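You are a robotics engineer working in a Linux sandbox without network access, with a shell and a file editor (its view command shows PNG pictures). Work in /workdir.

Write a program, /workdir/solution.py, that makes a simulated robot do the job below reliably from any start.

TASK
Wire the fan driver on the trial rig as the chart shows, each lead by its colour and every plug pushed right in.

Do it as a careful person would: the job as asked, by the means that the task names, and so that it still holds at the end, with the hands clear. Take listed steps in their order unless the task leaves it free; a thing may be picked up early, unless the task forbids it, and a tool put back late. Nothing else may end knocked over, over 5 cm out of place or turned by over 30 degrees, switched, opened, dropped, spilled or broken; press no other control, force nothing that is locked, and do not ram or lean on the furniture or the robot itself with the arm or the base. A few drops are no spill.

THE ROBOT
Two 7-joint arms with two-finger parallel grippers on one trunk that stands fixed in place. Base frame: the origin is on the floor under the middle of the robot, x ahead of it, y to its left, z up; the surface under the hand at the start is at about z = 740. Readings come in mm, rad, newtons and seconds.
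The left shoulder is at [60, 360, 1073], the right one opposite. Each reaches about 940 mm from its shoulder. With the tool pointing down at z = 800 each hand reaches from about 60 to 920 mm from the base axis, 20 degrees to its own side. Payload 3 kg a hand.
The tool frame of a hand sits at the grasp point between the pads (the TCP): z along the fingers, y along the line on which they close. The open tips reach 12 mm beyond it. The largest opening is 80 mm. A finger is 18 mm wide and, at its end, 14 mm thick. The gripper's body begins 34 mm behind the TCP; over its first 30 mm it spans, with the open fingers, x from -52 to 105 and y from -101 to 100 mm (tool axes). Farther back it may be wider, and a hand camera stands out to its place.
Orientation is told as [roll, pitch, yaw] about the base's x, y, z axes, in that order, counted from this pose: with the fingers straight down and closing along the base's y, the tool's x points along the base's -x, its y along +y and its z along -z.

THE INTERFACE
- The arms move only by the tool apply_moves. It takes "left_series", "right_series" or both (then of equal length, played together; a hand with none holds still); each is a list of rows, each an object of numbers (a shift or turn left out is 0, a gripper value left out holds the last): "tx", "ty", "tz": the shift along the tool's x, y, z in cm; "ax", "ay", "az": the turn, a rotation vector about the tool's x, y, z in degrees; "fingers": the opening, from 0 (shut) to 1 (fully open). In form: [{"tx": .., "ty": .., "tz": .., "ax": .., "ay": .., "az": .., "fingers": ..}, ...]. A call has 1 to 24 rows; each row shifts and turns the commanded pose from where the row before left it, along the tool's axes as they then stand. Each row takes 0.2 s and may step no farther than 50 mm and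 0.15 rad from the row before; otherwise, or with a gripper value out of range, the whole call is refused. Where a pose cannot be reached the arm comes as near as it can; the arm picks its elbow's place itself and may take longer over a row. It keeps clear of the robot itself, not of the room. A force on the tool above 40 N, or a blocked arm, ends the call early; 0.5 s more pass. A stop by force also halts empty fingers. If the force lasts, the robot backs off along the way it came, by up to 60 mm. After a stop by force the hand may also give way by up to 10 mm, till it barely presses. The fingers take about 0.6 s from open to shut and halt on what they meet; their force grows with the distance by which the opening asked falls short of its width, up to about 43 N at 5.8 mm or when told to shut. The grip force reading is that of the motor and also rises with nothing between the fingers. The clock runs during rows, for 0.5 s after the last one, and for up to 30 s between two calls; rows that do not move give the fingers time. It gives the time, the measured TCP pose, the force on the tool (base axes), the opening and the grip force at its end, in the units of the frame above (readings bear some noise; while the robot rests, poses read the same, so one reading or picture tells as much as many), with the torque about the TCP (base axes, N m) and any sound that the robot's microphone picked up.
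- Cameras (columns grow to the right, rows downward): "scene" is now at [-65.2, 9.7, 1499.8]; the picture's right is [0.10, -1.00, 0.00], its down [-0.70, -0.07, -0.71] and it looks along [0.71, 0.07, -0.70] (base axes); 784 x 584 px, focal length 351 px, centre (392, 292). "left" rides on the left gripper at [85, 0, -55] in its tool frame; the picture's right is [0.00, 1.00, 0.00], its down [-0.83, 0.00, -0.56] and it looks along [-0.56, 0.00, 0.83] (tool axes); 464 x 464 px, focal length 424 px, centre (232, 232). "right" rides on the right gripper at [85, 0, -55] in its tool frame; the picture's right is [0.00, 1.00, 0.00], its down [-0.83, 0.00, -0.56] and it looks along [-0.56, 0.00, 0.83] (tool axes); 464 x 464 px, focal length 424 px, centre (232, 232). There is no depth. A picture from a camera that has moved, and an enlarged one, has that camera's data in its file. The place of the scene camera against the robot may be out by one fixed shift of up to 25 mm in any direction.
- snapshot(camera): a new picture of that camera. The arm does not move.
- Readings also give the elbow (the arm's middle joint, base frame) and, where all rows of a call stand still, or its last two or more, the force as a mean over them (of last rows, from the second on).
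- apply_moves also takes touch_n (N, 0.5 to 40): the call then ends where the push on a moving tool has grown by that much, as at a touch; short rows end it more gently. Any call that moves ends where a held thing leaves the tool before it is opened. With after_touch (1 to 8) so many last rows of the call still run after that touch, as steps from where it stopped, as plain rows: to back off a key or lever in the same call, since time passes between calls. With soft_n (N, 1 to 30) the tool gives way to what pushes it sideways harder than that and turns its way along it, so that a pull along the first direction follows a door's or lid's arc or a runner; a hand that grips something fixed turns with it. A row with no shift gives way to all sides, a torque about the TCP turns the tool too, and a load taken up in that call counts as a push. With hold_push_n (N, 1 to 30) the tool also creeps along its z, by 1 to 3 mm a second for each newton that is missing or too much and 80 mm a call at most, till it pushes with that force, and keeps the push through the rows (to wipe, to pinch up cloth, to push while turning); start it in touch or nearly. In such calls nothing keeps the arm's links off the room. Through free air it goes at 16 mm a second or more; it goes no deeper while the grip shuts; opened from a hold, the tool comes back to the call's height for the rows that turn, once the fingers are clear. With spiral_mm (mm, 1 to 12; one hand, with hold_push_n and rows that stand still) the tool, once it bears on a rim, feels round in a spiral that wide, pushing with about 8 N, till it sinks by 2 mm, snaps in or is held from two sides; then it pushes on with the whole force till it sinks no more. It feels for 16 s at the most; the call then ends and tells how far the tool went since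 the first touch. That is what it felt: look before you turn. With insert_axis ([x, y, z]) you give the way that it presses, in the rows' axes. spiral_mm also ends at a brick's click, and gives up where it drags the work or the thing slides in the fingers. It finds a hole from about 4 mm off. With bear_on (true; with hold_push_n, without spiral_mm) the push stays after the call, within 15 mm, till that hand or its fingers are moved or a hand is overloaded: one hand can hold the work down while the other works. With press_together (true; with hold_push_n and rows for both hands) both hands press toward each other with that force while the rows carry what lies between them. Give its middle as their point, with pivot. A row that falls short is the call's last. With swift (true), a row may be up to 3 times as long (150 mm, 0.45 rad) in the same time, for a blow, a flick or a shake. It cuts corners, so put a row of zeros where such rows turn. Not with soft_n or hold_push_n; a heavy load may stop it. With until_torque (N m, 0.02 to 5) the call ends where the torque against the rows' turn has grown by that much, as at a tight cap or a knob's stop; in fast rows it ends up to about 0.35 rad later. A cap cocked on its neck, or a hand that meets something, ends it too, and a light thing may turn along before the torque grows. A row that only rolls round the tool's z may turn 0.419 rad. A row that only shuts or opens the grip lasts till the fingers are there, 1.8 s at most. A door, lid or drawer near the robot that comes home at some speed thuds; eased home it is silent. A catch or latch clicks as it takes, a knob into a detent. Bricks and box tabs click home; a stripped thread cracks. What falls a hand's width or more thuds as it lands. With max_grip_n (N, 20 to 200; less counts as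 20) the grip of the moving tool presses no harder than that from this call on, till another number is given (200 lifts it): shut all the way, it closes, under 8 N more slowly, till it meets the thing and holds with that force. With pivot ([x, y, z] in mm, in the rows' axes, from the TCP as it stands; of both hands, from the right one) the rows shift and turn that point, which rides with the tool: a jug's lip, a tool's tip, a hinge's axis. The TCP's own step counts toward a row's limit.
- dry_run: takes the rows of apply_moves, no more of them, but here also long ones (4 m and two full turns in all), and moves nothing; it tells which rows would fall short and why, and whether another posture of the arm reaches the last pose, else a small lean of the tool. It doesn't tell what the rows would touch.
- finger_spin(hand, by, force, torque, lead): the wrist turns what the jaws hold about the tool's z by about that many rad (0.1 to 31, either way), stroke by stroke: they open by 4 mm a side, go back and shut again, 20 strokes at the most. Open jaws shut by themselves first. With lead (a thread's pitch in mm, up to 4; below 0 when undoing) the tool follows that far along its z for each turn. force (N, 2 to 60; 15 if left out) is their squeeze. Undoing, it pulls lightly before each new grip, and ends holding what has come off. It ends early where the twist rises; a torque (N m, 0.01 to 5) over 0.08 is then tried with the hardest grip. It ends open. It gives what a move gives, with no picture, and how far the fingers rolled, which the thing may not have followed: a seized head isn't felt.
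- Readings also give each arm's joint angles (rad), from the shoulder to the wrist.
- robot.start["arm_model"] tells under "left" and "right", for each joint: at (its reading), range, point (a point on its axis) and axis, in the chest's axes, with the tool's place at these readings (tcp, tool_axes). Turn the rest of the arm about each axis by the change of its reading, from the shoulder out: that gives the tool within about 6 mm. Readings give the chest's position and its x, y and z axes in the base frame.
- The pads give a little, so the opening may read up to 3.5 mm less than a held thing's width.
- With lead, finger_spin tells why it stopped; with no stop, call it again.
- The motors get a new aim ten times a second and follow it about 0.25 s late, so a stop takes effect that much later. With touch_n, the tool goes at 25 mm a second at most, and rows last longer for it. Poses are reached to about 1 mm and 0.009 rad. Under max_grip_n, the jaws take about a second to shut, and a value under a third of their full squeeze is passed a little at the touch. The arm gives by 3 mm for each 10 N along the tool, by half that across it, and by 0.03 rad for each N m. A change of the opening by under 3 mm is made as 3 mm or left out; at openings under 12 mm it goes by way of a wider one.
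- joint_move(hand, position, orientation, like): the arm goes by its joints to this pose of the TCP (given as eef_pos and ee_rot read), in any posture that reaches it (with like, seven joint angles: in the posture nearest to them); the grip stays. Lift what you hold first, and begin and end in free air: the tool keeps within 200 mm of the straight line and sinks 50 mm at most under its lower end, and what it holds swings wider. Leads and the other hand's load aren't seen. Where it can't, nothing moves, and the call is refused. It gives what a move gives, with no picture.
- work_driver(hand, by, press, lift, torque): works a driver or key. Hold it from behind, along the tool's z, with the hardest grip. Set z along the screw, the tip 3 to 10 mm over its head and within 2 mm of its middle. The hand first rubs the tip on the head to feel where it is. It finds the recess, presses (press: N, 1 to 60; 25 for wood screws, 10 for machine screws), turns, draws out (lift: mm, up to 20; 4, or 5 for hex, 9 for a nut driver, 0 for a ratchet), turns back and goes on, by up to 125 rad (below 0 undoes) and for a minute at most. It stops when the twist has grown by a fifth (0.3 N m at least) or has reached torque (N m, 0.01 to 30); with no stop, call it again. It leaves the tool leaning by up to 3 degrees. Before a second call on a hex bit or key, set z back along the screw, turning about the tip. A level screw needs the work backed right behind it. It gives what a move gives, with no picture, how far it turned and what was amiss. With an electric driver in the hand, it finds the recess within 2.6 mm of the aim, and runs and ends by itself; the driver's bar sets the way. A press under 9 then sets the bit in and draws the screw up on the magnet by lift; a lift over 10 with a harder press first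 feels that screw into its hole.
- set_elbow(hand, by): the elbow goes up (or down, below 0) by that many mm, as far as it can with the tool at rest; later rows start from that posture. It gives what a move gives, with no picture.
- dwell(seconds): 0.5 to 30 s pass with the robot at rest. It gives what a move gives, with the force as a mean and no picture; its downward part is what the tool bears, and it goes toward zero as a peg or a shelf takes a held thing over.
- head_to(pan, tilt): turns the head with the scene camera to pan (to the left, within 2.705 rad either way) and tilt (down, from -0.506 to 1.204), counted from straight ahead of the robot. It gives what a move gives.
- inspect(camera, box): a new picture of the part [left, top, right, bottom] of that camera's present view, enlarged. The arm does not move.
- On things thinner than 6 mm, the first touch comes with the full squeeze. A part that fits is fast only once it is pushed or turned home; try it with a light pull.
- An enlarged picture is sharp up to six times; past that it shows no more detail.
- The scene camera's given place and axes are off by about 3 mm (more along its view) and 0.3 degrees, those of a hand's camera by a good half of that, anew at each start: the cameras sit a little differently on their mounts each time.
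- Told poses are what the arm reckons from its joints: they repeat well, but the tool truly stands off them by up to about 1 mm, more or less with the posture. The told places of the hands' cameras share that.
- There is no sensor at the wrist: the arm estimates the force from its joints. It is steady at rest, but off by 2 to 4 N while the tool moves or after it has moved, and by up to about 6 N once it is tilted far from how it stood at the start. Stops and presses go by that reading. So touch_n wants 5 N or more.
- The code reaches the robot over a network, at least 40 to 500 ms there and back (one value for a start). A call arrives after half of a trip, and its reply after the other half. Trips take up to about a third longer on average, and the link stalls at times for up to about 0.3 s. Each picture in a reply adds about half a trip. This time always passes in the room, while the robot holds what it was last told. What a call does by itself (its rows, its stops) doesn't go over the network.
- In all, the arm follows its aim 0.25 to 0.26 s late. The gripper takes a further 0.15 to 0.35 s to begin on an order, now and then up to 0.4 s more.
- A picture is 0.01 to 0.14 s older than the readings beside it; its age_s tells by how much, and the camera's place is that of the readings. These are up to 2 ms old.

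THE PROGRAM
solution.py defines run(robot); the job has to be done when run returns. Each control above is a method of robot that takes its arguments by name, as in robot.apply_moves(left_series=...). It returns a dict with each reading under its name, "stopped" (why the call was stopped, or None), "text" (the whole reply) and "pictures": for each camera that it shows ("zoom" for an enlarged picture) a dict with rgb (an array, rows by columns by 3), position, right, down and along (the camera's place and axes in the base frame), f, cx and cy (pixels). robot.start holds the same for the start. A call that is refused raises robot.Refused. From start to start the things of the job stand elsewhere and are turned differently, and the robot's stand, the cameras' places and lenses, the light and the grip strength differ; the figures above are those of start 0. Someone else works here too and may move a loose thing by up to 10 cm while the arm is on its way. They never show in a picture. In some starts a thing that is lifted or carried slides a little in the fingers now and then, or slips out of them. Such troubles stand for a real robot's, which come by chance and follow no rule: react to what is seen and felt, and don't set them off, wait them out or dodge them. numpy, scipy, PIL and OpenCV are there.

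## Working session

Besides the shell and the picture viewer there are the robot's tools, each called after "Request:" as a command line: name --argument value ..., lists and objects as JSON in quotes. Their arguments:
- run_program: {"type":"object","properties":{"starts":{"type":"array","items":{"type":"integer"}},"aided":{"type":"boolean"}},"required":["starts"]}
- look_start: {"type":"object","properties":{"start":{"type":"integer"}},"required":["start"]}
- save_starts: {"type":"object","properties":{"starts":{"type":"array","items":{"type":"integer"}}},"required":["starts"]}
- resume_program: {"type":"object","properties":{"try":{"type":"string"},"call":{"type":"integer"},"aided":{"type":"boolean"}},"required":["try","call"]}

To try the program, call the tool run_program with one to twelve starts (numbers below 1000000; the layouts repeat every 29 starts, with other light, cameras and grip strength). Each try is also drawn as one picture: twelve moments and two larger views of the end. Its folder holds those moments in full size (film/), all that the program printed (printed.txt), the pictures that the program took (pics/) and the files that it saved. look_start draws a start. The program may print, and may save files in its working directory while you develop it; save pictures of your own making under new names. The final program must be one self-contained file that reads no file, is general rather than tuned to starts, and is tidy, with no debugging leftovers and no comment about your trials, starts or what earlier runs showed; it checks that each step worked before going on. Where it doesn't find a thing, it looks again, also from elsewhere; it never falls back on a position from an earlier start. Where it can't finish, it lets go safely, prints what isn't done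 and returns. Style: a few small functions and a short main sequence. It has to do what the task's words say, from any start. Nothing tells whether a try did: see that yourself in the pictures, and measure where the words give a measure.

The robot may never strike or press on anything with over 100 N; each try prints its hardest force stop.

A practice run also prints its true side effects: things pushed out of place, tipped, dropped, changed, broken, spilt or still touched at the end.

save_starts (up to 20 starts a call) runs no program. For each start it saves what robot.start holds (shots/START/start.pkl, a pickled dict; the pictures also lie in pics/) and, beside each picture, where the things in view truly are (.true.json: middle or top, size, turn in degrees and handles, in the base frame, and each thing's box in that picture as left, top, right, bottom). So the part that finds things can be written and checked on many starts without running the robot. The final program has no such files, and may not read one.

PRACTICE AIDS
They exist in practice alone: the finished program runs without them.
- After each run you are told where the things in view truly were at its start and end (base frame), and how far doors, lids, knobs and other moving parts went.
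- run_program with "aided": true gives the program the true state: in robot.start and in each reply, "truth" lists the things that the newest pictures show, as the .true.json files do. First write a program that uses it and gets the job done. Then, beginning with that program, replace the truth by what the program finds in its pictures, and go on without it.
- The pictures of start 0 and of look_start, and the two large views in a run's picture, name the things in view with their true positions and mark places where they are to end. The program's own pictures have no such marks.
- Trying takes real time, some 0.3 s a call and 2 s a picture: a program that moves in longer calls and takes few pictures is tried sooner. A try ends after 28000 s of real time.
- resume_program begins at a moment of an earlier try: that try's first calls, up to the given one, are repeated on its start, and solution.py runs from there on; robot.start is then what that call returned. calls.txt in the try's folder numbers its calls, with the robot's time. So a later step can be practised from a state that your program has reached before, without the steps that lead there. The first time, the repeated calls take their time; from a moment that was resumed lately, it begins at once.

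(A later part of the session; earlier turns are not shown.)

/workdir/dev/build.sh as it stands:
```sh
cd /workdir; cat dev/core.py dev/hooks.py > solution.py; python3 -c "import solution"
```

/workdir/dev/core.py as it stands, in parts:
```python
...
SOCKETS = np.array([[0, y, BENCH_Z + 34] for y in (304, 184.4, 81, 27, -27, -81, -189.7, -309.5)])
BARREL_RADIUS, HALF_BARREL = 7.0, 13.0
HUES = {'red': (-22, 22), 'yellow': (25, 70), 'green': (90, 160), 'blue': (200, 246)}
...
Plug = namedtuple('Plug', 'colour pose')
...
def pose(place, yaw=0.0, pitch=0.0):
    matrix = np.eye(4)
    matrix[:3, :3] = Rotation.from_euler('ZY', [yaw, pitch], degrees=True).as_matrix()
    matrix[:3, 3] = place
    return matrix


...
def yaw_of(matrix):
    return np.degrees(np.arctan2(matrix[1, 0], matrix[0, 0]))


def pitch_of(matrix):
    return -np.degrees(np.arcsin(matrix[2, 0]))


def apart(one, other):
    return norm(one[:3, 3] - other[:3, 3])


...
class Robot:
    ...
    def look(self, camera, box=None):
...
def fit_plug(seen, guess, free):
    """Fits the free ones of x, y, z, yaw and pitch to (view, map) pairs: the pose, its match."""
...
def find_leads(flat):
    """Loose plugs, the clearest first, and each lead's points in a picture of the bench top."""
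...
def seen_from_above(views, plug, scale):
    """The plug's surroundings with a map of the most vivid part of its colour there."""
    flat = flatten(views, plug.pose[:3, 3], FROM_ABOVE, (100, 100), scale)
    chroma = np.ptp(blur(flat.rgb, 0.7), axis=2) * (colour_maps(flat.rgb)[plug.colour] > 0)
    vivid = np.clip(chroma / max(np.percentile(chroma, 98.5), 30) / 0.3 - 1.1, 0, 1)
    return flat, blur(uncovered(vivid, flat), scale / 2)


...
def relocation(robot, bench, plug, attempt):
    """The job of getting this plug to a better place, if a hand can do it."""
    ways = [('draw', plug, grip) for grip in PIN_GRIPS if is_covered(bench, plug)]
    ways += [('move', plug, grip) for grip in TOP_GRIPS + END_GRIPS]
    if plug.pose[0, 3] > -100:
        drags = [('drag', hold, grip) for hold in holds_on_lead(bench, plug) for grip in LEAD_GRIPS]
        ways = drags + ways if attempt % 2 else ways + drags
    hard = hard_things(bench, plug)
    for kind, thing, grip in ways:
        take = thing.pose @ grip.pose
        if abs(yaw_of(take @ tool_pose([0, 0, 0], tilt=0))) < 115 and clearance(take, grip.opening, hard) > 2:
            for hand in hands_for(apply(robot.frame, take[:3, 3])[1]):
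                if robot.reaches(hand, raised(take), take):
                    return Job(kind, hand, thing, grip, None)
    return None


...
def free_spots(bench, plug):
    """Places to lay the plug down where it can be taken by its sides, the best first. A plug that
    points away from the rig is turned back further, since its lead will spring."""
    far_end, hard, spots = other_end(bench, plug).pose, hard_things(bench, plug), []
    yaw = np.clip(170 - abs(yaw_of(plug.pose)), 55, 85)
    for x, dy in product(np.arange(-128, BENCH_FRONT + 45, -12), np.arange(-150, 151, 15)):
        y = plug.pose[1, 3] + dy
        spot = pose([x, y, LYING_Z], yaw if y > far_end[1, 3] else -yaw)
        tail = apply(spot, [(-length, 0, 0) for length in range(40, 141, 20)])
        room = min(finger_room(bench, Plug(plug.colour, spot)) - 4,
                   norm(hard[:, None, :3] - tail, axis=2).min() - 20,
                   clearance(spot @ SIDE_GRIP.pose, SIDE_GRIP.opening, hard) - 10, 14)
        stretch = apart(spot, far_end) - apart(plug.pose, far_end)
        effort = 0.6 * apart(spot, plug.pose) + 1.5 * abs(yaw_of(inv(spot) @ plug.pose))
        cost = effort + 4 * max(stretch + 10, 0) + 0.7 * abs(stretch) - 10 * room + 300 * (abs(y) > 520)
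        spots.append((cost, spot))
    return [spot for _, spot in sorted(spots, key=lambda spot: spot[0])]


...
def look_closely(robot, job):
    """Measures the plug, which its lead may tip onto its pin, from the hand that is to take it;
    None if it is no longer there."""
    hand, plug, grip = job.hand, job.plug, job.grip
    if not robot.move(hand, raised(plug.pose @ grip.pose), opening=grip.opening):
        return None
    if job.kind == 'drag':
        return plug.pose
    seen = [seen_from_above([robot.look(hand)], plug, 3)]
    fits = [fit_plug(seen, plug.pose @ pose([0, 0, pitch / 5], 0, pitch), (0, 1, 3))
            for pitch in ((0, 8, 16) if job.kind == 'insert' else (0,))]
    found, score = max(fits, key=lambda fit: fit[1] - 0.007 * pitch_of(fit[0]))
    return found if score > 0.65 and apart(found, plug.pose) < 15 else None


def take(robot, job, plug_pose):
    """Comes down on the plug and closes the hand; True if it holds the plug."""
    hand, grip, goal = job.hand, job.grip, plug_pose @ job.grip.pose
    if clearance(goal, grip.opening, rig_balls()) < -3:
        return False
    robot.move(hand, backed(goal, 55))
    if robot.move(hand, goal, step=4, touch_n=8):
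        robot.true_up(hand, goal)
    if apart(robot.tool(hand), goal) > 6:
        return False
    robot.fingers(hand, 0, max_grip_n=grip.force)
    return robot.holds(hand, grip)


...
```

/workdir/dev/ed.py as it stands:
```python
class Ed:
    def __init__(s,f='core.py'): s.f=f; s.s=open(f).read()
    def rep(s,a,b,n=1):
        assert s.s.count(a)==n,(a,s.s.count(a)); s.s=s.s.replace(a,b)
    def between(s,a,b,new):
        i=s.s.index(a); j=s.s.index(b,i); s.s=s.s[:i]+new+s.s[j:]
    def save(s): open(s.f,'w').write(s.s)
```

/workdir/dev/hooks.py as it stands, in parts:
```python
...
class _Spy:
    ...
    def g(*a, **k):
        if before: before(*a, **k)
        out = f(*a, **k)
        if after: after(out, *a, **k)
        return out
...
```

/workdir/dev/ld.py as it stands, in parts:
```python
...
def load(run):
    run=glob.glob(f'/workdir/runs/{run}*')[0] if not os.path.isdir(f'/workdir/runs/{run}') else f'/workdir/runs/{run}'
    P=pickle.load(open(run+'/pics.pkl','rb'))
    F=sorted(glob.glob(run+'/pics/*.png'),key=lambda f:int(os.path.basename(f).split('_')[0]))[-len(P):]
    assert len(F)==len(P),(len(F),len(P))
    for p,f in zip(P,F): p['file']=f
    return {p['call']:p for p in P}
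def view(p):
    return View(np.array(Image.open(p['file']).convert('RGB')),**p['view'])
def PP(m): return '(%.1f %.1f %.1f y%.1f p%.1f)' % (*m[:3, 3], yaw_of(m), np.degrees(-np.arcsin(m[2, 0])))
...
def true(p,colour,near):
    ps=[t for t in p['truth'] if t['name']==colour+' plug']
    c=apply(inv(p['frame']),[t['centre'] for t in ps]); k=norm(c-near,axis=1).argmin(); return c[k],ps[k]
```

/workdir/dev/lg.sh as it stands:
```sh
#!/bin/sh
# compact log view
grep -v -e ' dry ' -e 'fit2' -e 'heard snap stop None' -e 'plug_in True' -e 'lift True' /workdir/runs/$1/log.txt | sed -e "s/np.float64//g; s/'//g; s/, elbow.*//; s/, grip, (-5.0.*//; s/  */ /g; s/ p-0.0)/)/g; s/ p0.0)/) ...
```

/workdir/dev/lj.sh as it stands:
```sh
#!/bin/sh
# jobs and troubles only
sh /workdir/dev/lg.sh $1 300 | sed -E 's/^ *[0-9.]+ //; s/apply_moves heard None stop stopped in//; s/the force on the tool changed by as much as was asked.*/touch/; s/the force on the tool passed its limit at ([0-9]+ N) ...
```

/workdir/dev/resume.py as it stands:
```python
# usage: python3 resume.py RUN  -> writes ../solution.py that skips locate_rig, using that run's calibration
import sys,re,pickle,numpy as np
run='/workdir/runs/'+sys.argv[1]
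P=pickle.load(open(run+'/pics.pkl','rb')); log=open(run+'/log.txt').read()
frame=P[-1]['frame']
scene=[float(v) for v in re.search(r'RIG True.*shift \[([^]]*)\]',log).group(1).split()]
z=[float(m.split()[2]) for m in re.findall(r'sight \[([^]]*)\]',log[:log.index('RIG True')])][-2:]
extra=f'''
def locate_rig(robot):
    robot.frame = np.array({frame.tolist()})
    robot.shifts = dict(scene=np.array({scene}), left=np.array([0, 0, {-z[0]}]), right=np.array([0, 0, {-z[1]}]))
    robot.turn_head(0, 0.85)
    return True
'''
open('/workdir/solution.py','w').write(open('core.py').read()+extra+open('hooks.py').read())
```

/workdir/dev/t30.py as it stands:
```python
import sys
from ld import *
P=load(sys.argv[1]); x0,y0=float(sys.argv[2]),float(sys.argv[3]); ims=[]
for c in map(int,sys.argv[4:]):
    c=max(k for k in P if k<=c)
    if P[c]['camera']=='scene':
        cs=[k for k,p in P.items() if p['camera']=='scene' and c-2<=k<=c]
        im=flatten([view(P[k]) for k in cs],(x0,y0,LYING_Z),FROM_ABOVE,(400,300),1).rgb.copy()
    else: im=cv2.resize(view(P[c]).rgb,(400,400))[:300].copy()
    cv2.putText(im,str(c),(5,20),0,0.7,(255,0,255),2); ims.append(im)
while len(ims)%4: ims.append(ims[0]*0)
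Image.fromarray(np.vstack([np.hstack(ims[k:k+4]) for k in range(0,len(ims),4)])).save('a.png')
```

View /workdir/dev/a.png

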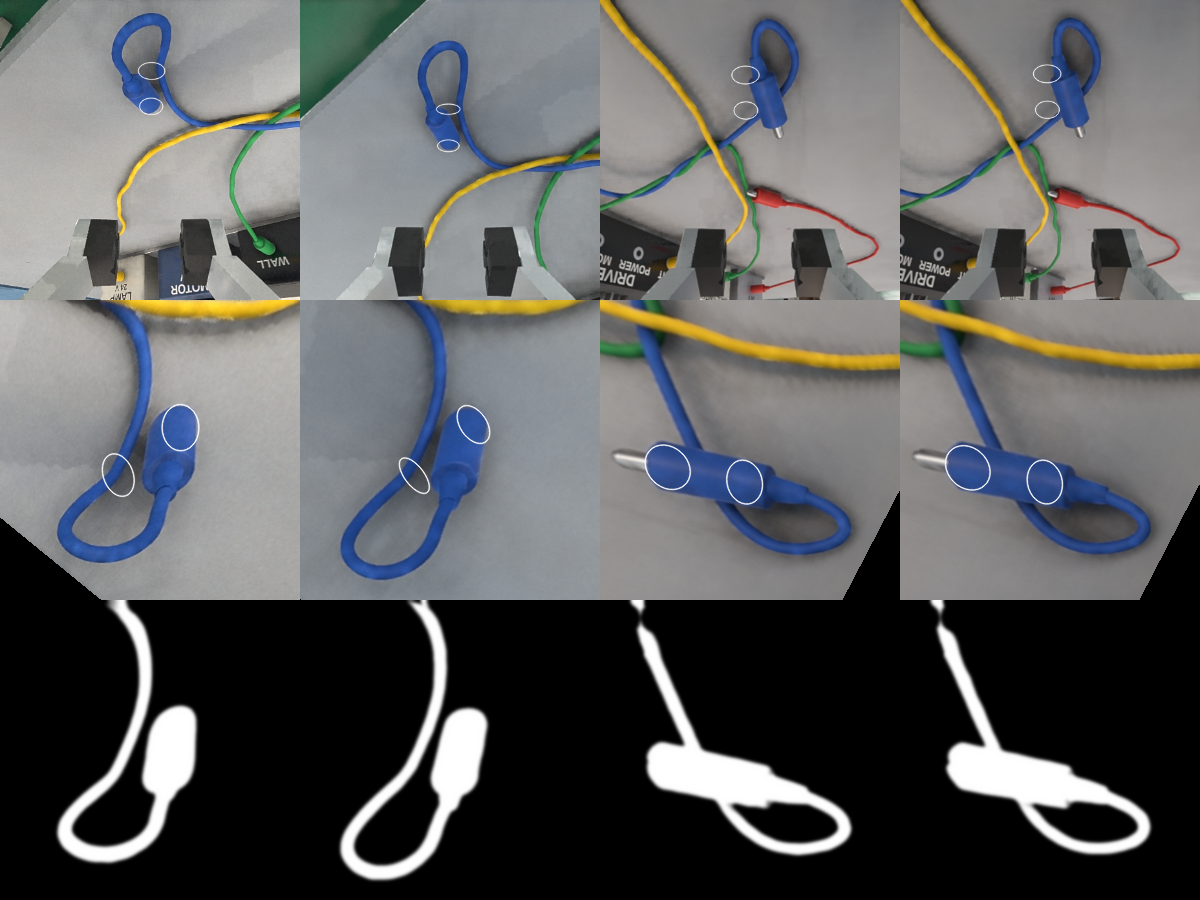

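```bash
cd /workdir/dev; cp core.py core_v6.py; python3 - <<'E'
from ed import Ed
e=Ed('core.py')
e.rep('''    seen = [seen_from_above([robot.look(hand)], plug, 3)]
    fits = [fit_plug(seen, plug.pose @ pose([0, 0, pitch / 5], 0, pitch), (0, 1, 3))
            for pitch in ((0, 8, 16) if job.kind == 'insert' else (0,))]
    found, score = max(fits, key=lambda fit: fit[1] - 0.007 * pitch_of(fit[0]))
    return found if score > 0.65 and apart(found, plug.pose) < 15 else None
''','''    seen, fits = [seen_from_above([robot.look(hand)], plug, 3)], []
    likely = product((0,), (0, 8, 16) if job.kind == 'insert' else (0,))
    for turns in (likely, product((20, -20), (0, 13, 26))):
        fits += [fit_plug(seen, plug.pose @ pose([0, 0, pitch / 5], yaw, pitch), (0, 1, 3))
                 for yaw, pitch in turns]
        found, score = max(fits, key=lambda fit: fit[1] - 0.007 * pitch_of(fit[0]))
        if score > 0.85:
            break
    return found if score > 0.65 and apart(found, plug.pose) < 25 else None
''')
e.rep("    if plug.pose[0, 3] > -100:\n","    if plug.pose[0, 3] > -100 or attempt > 2:\n")
e.rep("stretch = apart(spot, far_end) - apart(plug.pose, far_end)","stretch = apart(spot, far_end) - max(apart(plug.pose, far_end), LEAD_SPAN)")
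e.rep("BARREL_RADIUS, HALF_BARREL = 7.0, 13.0","BARREL_RADIUS, HALF_BARREL, LEAD_SPAN = 7.0, 13.0, 370.0")
e.rep('''    """Places to lay the plug down where it can be taken by its sides, the best first. A plug that
    points away from the rig is turned back further, since its lead will spring."""''','''    """Places to lay the plug down where it can be taken by its sides, with its lead neither taut nor
    slack enough to loop, the best first. A plug that points away from the rig is turned back
    further, since its lead will spring."""''')
e.save()
E
cat > t45.py <<'E'
import re
from ld import *
n=0
for run in sorted(os.listdir('/workdir/runs')):
    if run[:3] not in ('029','030','037'): continue
    P=load(run); L=open(f'/workdir/runs/{run}/log.txt').read().split('\n'); last=None
    for l in L:
        m=re.search(r"c(\d+) +JOB \('(\w+)', '(\w+)', '\((\S+) (\S+) (\S+) y(\S+) .*'socket', \w+, ' (\w+)'",l)
        if not m or m.group(8)[:4]=='LEAD': continue
        c=min([k for k in P if k>int(m.group(1))] or [0])
        if not c or not str(P[c]['tag']).startswith('close'): continue
        plug=Plug(m.group(3),pose([float(m.group(k)) for k in (4,5,6)],float(m.group(7))))
        if last is not None and apart(last,plug.pose)<2: continue
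        last=plug.pose
        seen=[seen_from_above([view(P[c])],plug,3)]; n+=1
        F=lambda T:[fit_plug(seen,plug.pose@pose([0,0,p/5],y,p),(0,1,3)) for y,p in T]
        key=lambda fit: fit[1]-0.007*pitch_of(fit[0])
        a=F(product((0,),(0,8,16) if m.group(8)=='insert' else (0,))); A=max(a,key=key)
        if A[1]>0.85: continue
        B=max(a+F(product((20,-20),(0,13,26))),key=key)
        t=true(P[c],plug.colour,plug.pose[:3,3]) if P[c]['truth'] else None
        print(run[4:],c,m.group(8),PP(A[0]),'%.2f'%A[1],'->',PP(B[0]),'%.2f'%B[1],t and (t[0],t[1]['tilt']))
print(n)
E
timeout 570 python3 t45.py
```

```text
start32 448 insert (-103.0 2.7 747.0 y-46.4 p0.0) 0.62 -> (-103.0 2.7 747.0 y-46.4 p0.0) 0.62 (array([-107.1,    9.9,  753. ]), 78)
start44 170 insert (-297.0 -247.7 747.0 y-142.2 p0.0) 0.78 -> (-297.0 -247.7 747.0 y-142.2 p0.0) 0.78 (array([-294.3, -245.7,  747. ]), 90)
start106 376 PIN0 (-134.5 -231.1 747.0 y-65.9 p0.0) 0.85 -> (-134.5 -231.1 747.0 y-65.9 p0.0) 0.85 (array([-135.2, -232.8,  747. ]), 90)
start106 392 PIN0 (-114.6 -254.0 747.0 y-72.2 p0.0) 0.84 -> (-114.6 -254.0 747.0 y-72.2 p0.0) 0.84 (array([-115.2, -255.8,  747. ]), 90)
start106 408 insert (-114.2 -250.7 747.0 y-70.5 p0.0) 0.79 -> (-114.2 -250.7 747.0 y-70.5 p0.0) 0.79 (array([-115.2, -252.8,  747. ]), 90)
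start107 438 insert (-250.7 -30.2 747.0 y-145.8 p0.0) 0.76 -> (-249.6 -31.0 752.2 y-151.2 p26.0) 1.05 (array([-249.6,  -32.8,  752. ]), 63)
start113 120 END0 (-100.2 -238.2 747.0 y-82.8 p0.0) 0.84 -> (-100.2 -238.2 747.0 y-82.7 p0.0) 0.84 None
start121 435 insert (-250.5 -53.0 747.0 y-50.0 p0.0) 0.50 -> (-250.2 -52.7 747.0 y-52.6 p0.0) 0.50 None
490
```

```bash
cd /workdir/dev; python3 - <<'E'
from ld import *
P=load('037_start121')
plug=Plug('blue',pose([-249.6,-53.3,747],-39.3))
for c in (435,475):
    c=max(k for k in P if k<=c)
    seen=[seen_from_above([view(P[c])],plug,3)]
    for y,p in product((0,20,-20,35),(0,13,26)):
        f,s=fit_plug(seen,plug.pose@pose([0,0,p/5],y,p),(0,1,3)); print(c,y,p,PP(f),round(s,2),end=' | ' if p<26 else '\n')
E
```

```text
435 0 0 (-250.2 -52.7 747.0 y-52.6 p0.0) 0.5 | 435 0 13 (-251.1 -52.8 749.6 y-47.5 p13.0) 0.51 | 435 0 26 (-250.7 -52.7 752.2 y-49.6 p26.0) 0.53
435 20 0 (-248.3 -50.9 747.0 y-22.0 p0.0) 0.28 | 435 20 13 (-245.9 -56.0 749.6 y4.4 p13.0) 0.54 | 435 20 26 (-251.6 -53.2 752.2 y-0.3 p26.0) 0.6
435 -20 0 (-250.2 -52.7 747.0 y-52.6 p0.0) 0.5 | 435 -20 13 (-251.1 -52.8 749.6 y-47.6 p13.0) 0.51 | 435 -20 26 (-250.7 -52.7 752.2 y-49.6 p26.0) 0.53
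435 35 0 (-253.0 -59.2 747.0 y-10.9 p0.0) 0.85 | 435 35 13 (-245.9 -56.0 749.6 y4.3 p13.0) 0.54 | 435 35 26 (-248.4 -53.7 752.2 y-1.8 p26.0) 0.59
475 0 0 (-249.8 -51.0 747.0 y-49.2 p0.0) 0.5 | 475 0 13 (-250.5 -50.6 749.6 y-48.0 p13.0) 0.52 | 475 0 26 (-252.9 -54.3 752.2 y-20.8 p26.0) 1.05
475 20 0 (-252.3 -55.8 747.0 y-14.2 p0.0) 0.88 | 475 20 13 (-252.5 -55.1 749.6 y-17.4 p13.0) 0.94 | 475 20 26 (-252.9 -54.3 752.2 y-20.8 p26.0) 1.05
475 -20 0 (-249.8 -50.9 747.0 y-49.3 p0.0) 0.5 | 475 -20 13 (-249.6 -50.0 749.6 y-55.2 p13.0) 0.5 | 475 -20 26 (-249.7 -50.3 752.2 y-54.6 p26.0) 0.52
475 35 0 (-252.3 -55.8 747.0 y-14.3 p0.0) 0.88 | 475 35 13 (-249.2 -52.5 749.6 y2.1 p13.0) 0.5 | 475 35 26 (-244.5 -52.7 752.2 y0.6 p26.0) 0.55
```

```bash
cd /workdir/dev; python3 - <<'E'
s=open('core.py').read()
a=s.index("    seen, fits = [seen_from_above([robot.look(hand)], plug, 3)], []"); b=s.index("def take(")
s=s[:a]+'''    flat, mask = seen_from_above([robot.look(hand)], plug, 3)
    guesses = [plug.pose] + [other.pose for other in find_leads(flat)[0] if other.colour == plug.colour
                             and abs(yaw_of(inv(other.pose) @ plug.pose)) < 60]
    fits = [fit_plug([(flat, mask)], guess @ pose([0, 0, pitch / 5], 0, pitch), (0, 1, 3))
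            for guess in guesses for pitch in ((0, 8, 16, 25) if job.kind == 'insert' else (0,))]
    found, score = max(fits, key=lambda fit: fit[1] - 0.007 * pitch_of(fit[0]))
    return found if score > 0.65 and apart(found, plug.pose) < 25 else None


'''+s[b:]
open('core.py','w').write(s)
E
cat > t45.py <<'E'
import re
from ld import *
n=0; t0=time.time()
for run in sorted(os.listdir('/workdir/runs')):
    if run[:3] not in sys.argv[1:]: continue
    P=load(run); L=open(f'/workdir/runs/{run}/log.txt').read().split('\n'); last=None
    for l in L:
        m=re.search(r"c(\d+) +JOB \('(\w+)', '(\w+)', '\((\S+) (\S+) (\S+) y(\S+) .*'socket', \w+, ' (\w+)'",l)
        if not m or m.group(8)[:4]=='LEAD': continue
        c=min([k for k in P if k>int(m.group(1))] or [0])
        if not c or not str(P[c]['tag']).startswith('close'): continue
        plug=Plug(m.group(3),pose([float(m.group(k)) for k in (4,5,6)],float(m.group(7))))
        if last is not None and apart(last,plug.pose)<2: continue
        last=plug.pose
        seen=[seen_from_above([view(P[c])],plug,3)]; n+=1
        F=lambda G,T:[fit_plug(seen,g@pose([0,0,p/5],0,p),(0,1,3)) for g in G for p in (T if m.group(8)=='insert' else (0,))]
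        key=lambda fit: fit[1]-0.007*pitch_of(fit[0])
        A=max(F([plug.pose],(0,8,16)),key=key)
        G=[plug.pose]+[o.pose for o in find_leads(seen[0][0])[0] if o.colour==plug.colour and abs(yaw_of(inv(o.pose)@plug.pose))<60]
        B=max(F(G,(0,8,16,25)),key=key)
        if apart(A[0],B[0])<1 and abs(yaw_of(inv(A[0])@B[0]))<3 and pitch_of(A[0]).round()==pitch_of(B[0]).round(): continue
        t=true(P[c],plug.colour,plug.pose[:3,3]) if P[c]['truth'] else None
        print(run[4:],c,m.group(8),PP(A[0]),'%.2f'%A[1],'->',PP(B[0]),'%.2f'%B[1],t and (t[0],t[1]['tilt']),flush=True)
print(n,time.time()-t0)
E
(timeout 570 python3 t45.py 029 > o1.txt & timeout 570 python3 t45.py 030 037 > o2.txt; wait); cat o1.txt o2.txt
```

```text
start32 298 insert (-259.7 28.9 750.2 y67.1 p16.0) 0.98 -> (-259.5 27.8 752.0 y70.1 p25.0) 1.05 (array([-260.1,   28. ,  751. ]), 69)
161 58.022404193878174
start107 370 insert (-223.5 38.0 750.2 y52.6 p16.0) 0.93 -> (-222.7 37.1 752.0 y57.9 p25.0) 1.06 (array([-223.7,   38.2,  752. ]), 64)
start107 438 insert (-250.7 -30.2 747.0 y-145.8 p0.0) 0.76 -> (-249.7 -31.0 752.0 y-151.3 p25.0) 1.04 (array([-249.6,  -32.8,  752. ]), 63)
start121 435 insert (-250.5 -53.0 747.0 y-50.0 p0.0) 0.50 -> (-253.2 -56.8 752.0 y-21.5 p25.0) 1.06 None
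329 122.46885466575623
```

```bash
cd /workdir/dev; sed -n 424,431p ../runs/037_start121/calls.txt | tr '\n' ';'; echo; sed -n 459,467p ../runs/037_start118/calls.txt | tr '\n' ';'; python3 resume.py 037_start121
```

```text
424 654.2 s apply_moves;425 655.8 s apply_moves;426 657.3 s apply_moves;427 664.0 s apply_moves;428 668.0 s apply_moves;429 668.2 s inspect;430 668.4 s inspect;431 668.7 s inspect;
459 695.8 s apply_moves;460 697.4 s apply_moves;461 704.1 s apply_moves;462 706.9 s apply_moves;463 709.5 s joint_move;464 709.7 s inspect;465 709.9 s inspect;466 710.1 s inspect;467 711.1 s dry_run;
```

Request:
resume_program --try "037_start121" --call 428

```text
start 121: the program ran to its end; ended at 734 s after 52 calls; force stops 0; side effects: none; picture: runs/038_start121/film.png
truly, at the start (base frame, mm): red lead middle [686.0, 110.0, 743.0]; red plug middle [642.0, 362.0, 747.0], turned -170.0 degrees; red plug middle [732.0, -142.0, 747.0], turned 11.0 degrees; blue lead middle [677.0, 59.0, 743.0]; blue plug middle [687.0, 275.0, 747.0], turned 175.0 degrees; blue plug middle [667.0, -157.0, 747.0], turned 1.0 degrees; green lead middle [519.0, 53.0, 743.0]; green plug middle [487.0, 302.0, 747.0], turned -173.0 degrees; green plug middle [555.0, -194.0, 747.0], turned 6.0 degrees; yellow lead middle [547.0, -46.0, 743.0]; yellow plug middle [598.0, 250.0, 747.0], turned -10.0 degrees; yellow plug middle [487.0, -341.0, 747.0], turned 169.0 degrees
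truly, at the end (base frame, mm): red lead middle [648.0, 240.0, 756.0]; red plug middle [746.0, 405.0, 774.0], turned -91.0 degrees; red plug middle [746.0, 127.0, 774.0], turned -91.0 degrees; blue lead middle [646.0, 11.0, 757.0]; blue plug middle [746.0, 73.0, 774.0], turned 87.0 degrees; blue plug middle [746.0, -90.0, 774.0], turned -90.0 degrees; green lead middle [632.0, 157.0, 753.0]; green plug middle [746.0, 285.0, 774.0], turned 75.0 degrees; yellow lead middle [639.0, 8.0, 751.0]; yellow plug middle [746.0, 181.0, 774.0], turned -85.0 degrees; yellow plug middle [746.0, -210.0, 774.0], turned -90.0 degrees
jobs 1 laid 0 takefail 0 press 0 noclick 0 pins 0 drags 0 pulls 0 closefail 0 infail 0 sheds 0 thuds 0 stops 0 clock 733 real 83
```

```bash
cd /workdir/dev; sh lj.sh $(ls ../runs | tail -1); python3 resume.py 037_start118
```

```text
c9 r blue, (-249 -53 y-38), s6, insert, room 28)
c52 JOB None
```

Request:
resume_program --try "037_start118" --call 463

```text
start 118: the program ran to its end; ended at 1161 s after 273 calls; force stops 0; side effects: none; picture: runs/039_start118/film.png
truly, at the start (base frame, mm): red lead middle [650.0, 144.0, 743.0]; red plug middle [683.0, 398.0, 747.0], turned 172.0 degrees; red plug middle [620.0, -111.0, 747.0], turned -6.0 degrees; blue lead middle [562.0, -135.0, 743.0]; blue plug middle [577.0, 81.0, 747.0], turned 167.0 degrees; blue plug middle [546.0, -351.0, 747.0], turned 1.0 degrees; green lead middle [595.0, -29.0, 743.0]; green plug middle [592.0, 222.0, 747.0], turned -180.0 degrees; green plug middle [599.0, -280.0, 747.0], turned 1.0 degrees; yellow lead middle [470.0, -65.0, 743.0]; yellow plug middle [455.0, 236.0, 747.0], turned 3.0 degrees; yellow plug middle [483.0,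 -366.0, 747.0], turned -178.0 degrees
truly, at the end (base frame, mm): red lead middle [579.0, 170.0, 754.0]; red plug middle [696.0, 305.0, 774.0], turned -85.0 degrees; red plug middle [696.0, 27.0, 774.0], turned -92.0 degrees; blue lead middle [612.0, -73.0, 757.0]; blue plug middle [696.0, -27.0, 774.0], turned -93.0 degrees; blue plug middle [696.0, -189.0, 774.0], turned 94.0 degrees; green lead middle [591.0, 46.0, 754.0]; green plug middle [696.0, 184.0, 774.0], turned -78.0 degrees; green plug middle [696.0, -81.0, 774.0], turned -93.0 degrees; yellow lead middle [581.0, -119.0, 753.0]; yellow plug middle [696.0, 81.0, 774.0], turned -85.0 degrees; yellow plug middle [696.0, -310.0, 774.0], turned -116.0 degrees
jobs 15 laid 4 takefail 0 press 0 noclick 0 pins 3 drags 3 pulls 0 closefail 6 infail 0 sheds 0 thuds 0 stops 6 clock 1160 real 672
```

```bash
cd /workdir/dev; sh lj.sh $(ls ../runs | tail -1); sh build.sh
```

```text
c9 r blue, (-203 -5 y-120), TOP1, room -1)
c22 laid (-203 -4 750 y-119 p-0) gap 12.7
c31 r red, (-167 14 y-63), PIN0, room -32 COVERED)
c34 close None 
c39 r red, (-167 13 y-63), PIN0, room -35 COVERED)
c42 close None 
c47 r red, (-167 13 y-63), PIN0, room -36 COVERED)
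c50 close None 
c55 l red, (-211 104 y-72), LEAD0, room 13)
c62 slid [-263 141 774.5] gap 3.2
c71 l blue, (-158 23 y-160), TOP1, room -18)
c84 laid (-160 25 754 y-159 p-0) gap 13.1
c93 r red, (-207 59 y-47), s3, insert, room 6)
c131 l blue, (-153 30 y-170), TOP1, room -21)
c144 laid (-234 91 749 y55) gap 12.7
c155 r blue, (-188 97 y176), s4, insert, room -11)
c158 close None 
c163 r blue, (-95 -102 y121), LEAD3, room 15)
c168 slid [-129 -155 774.3] gap 3.4
c178 l blue, (-158 66 y171), TOP1, room -10)
c191 laid (-211 96 750 y55 p0) gap 12.8
c202 r blue, (-191 99 y139), s4, insert, room -17)
c205 close None 
c211 r blue, (-191 99 y139), s4, insert, room -12)
c214 close None 
c219 l blue, (-191 44 y72), LEAD0, room -35 COVERED)
c224 slid [-246. 2 780.2] gap 3.6
c235 r blue, (-275 26 y135), s4, insert, room 47)
c273 JOB None
```

```bash
cd /workdir/dev; ls ../runs | tail -3; grep -c hooks ../solution.py; python3 t30.py 039_start118 -160 20 8 30 33 70 92 154 157 177 201 204 218 234
```

```text
037_start123
038_start121
039_start118
1
```

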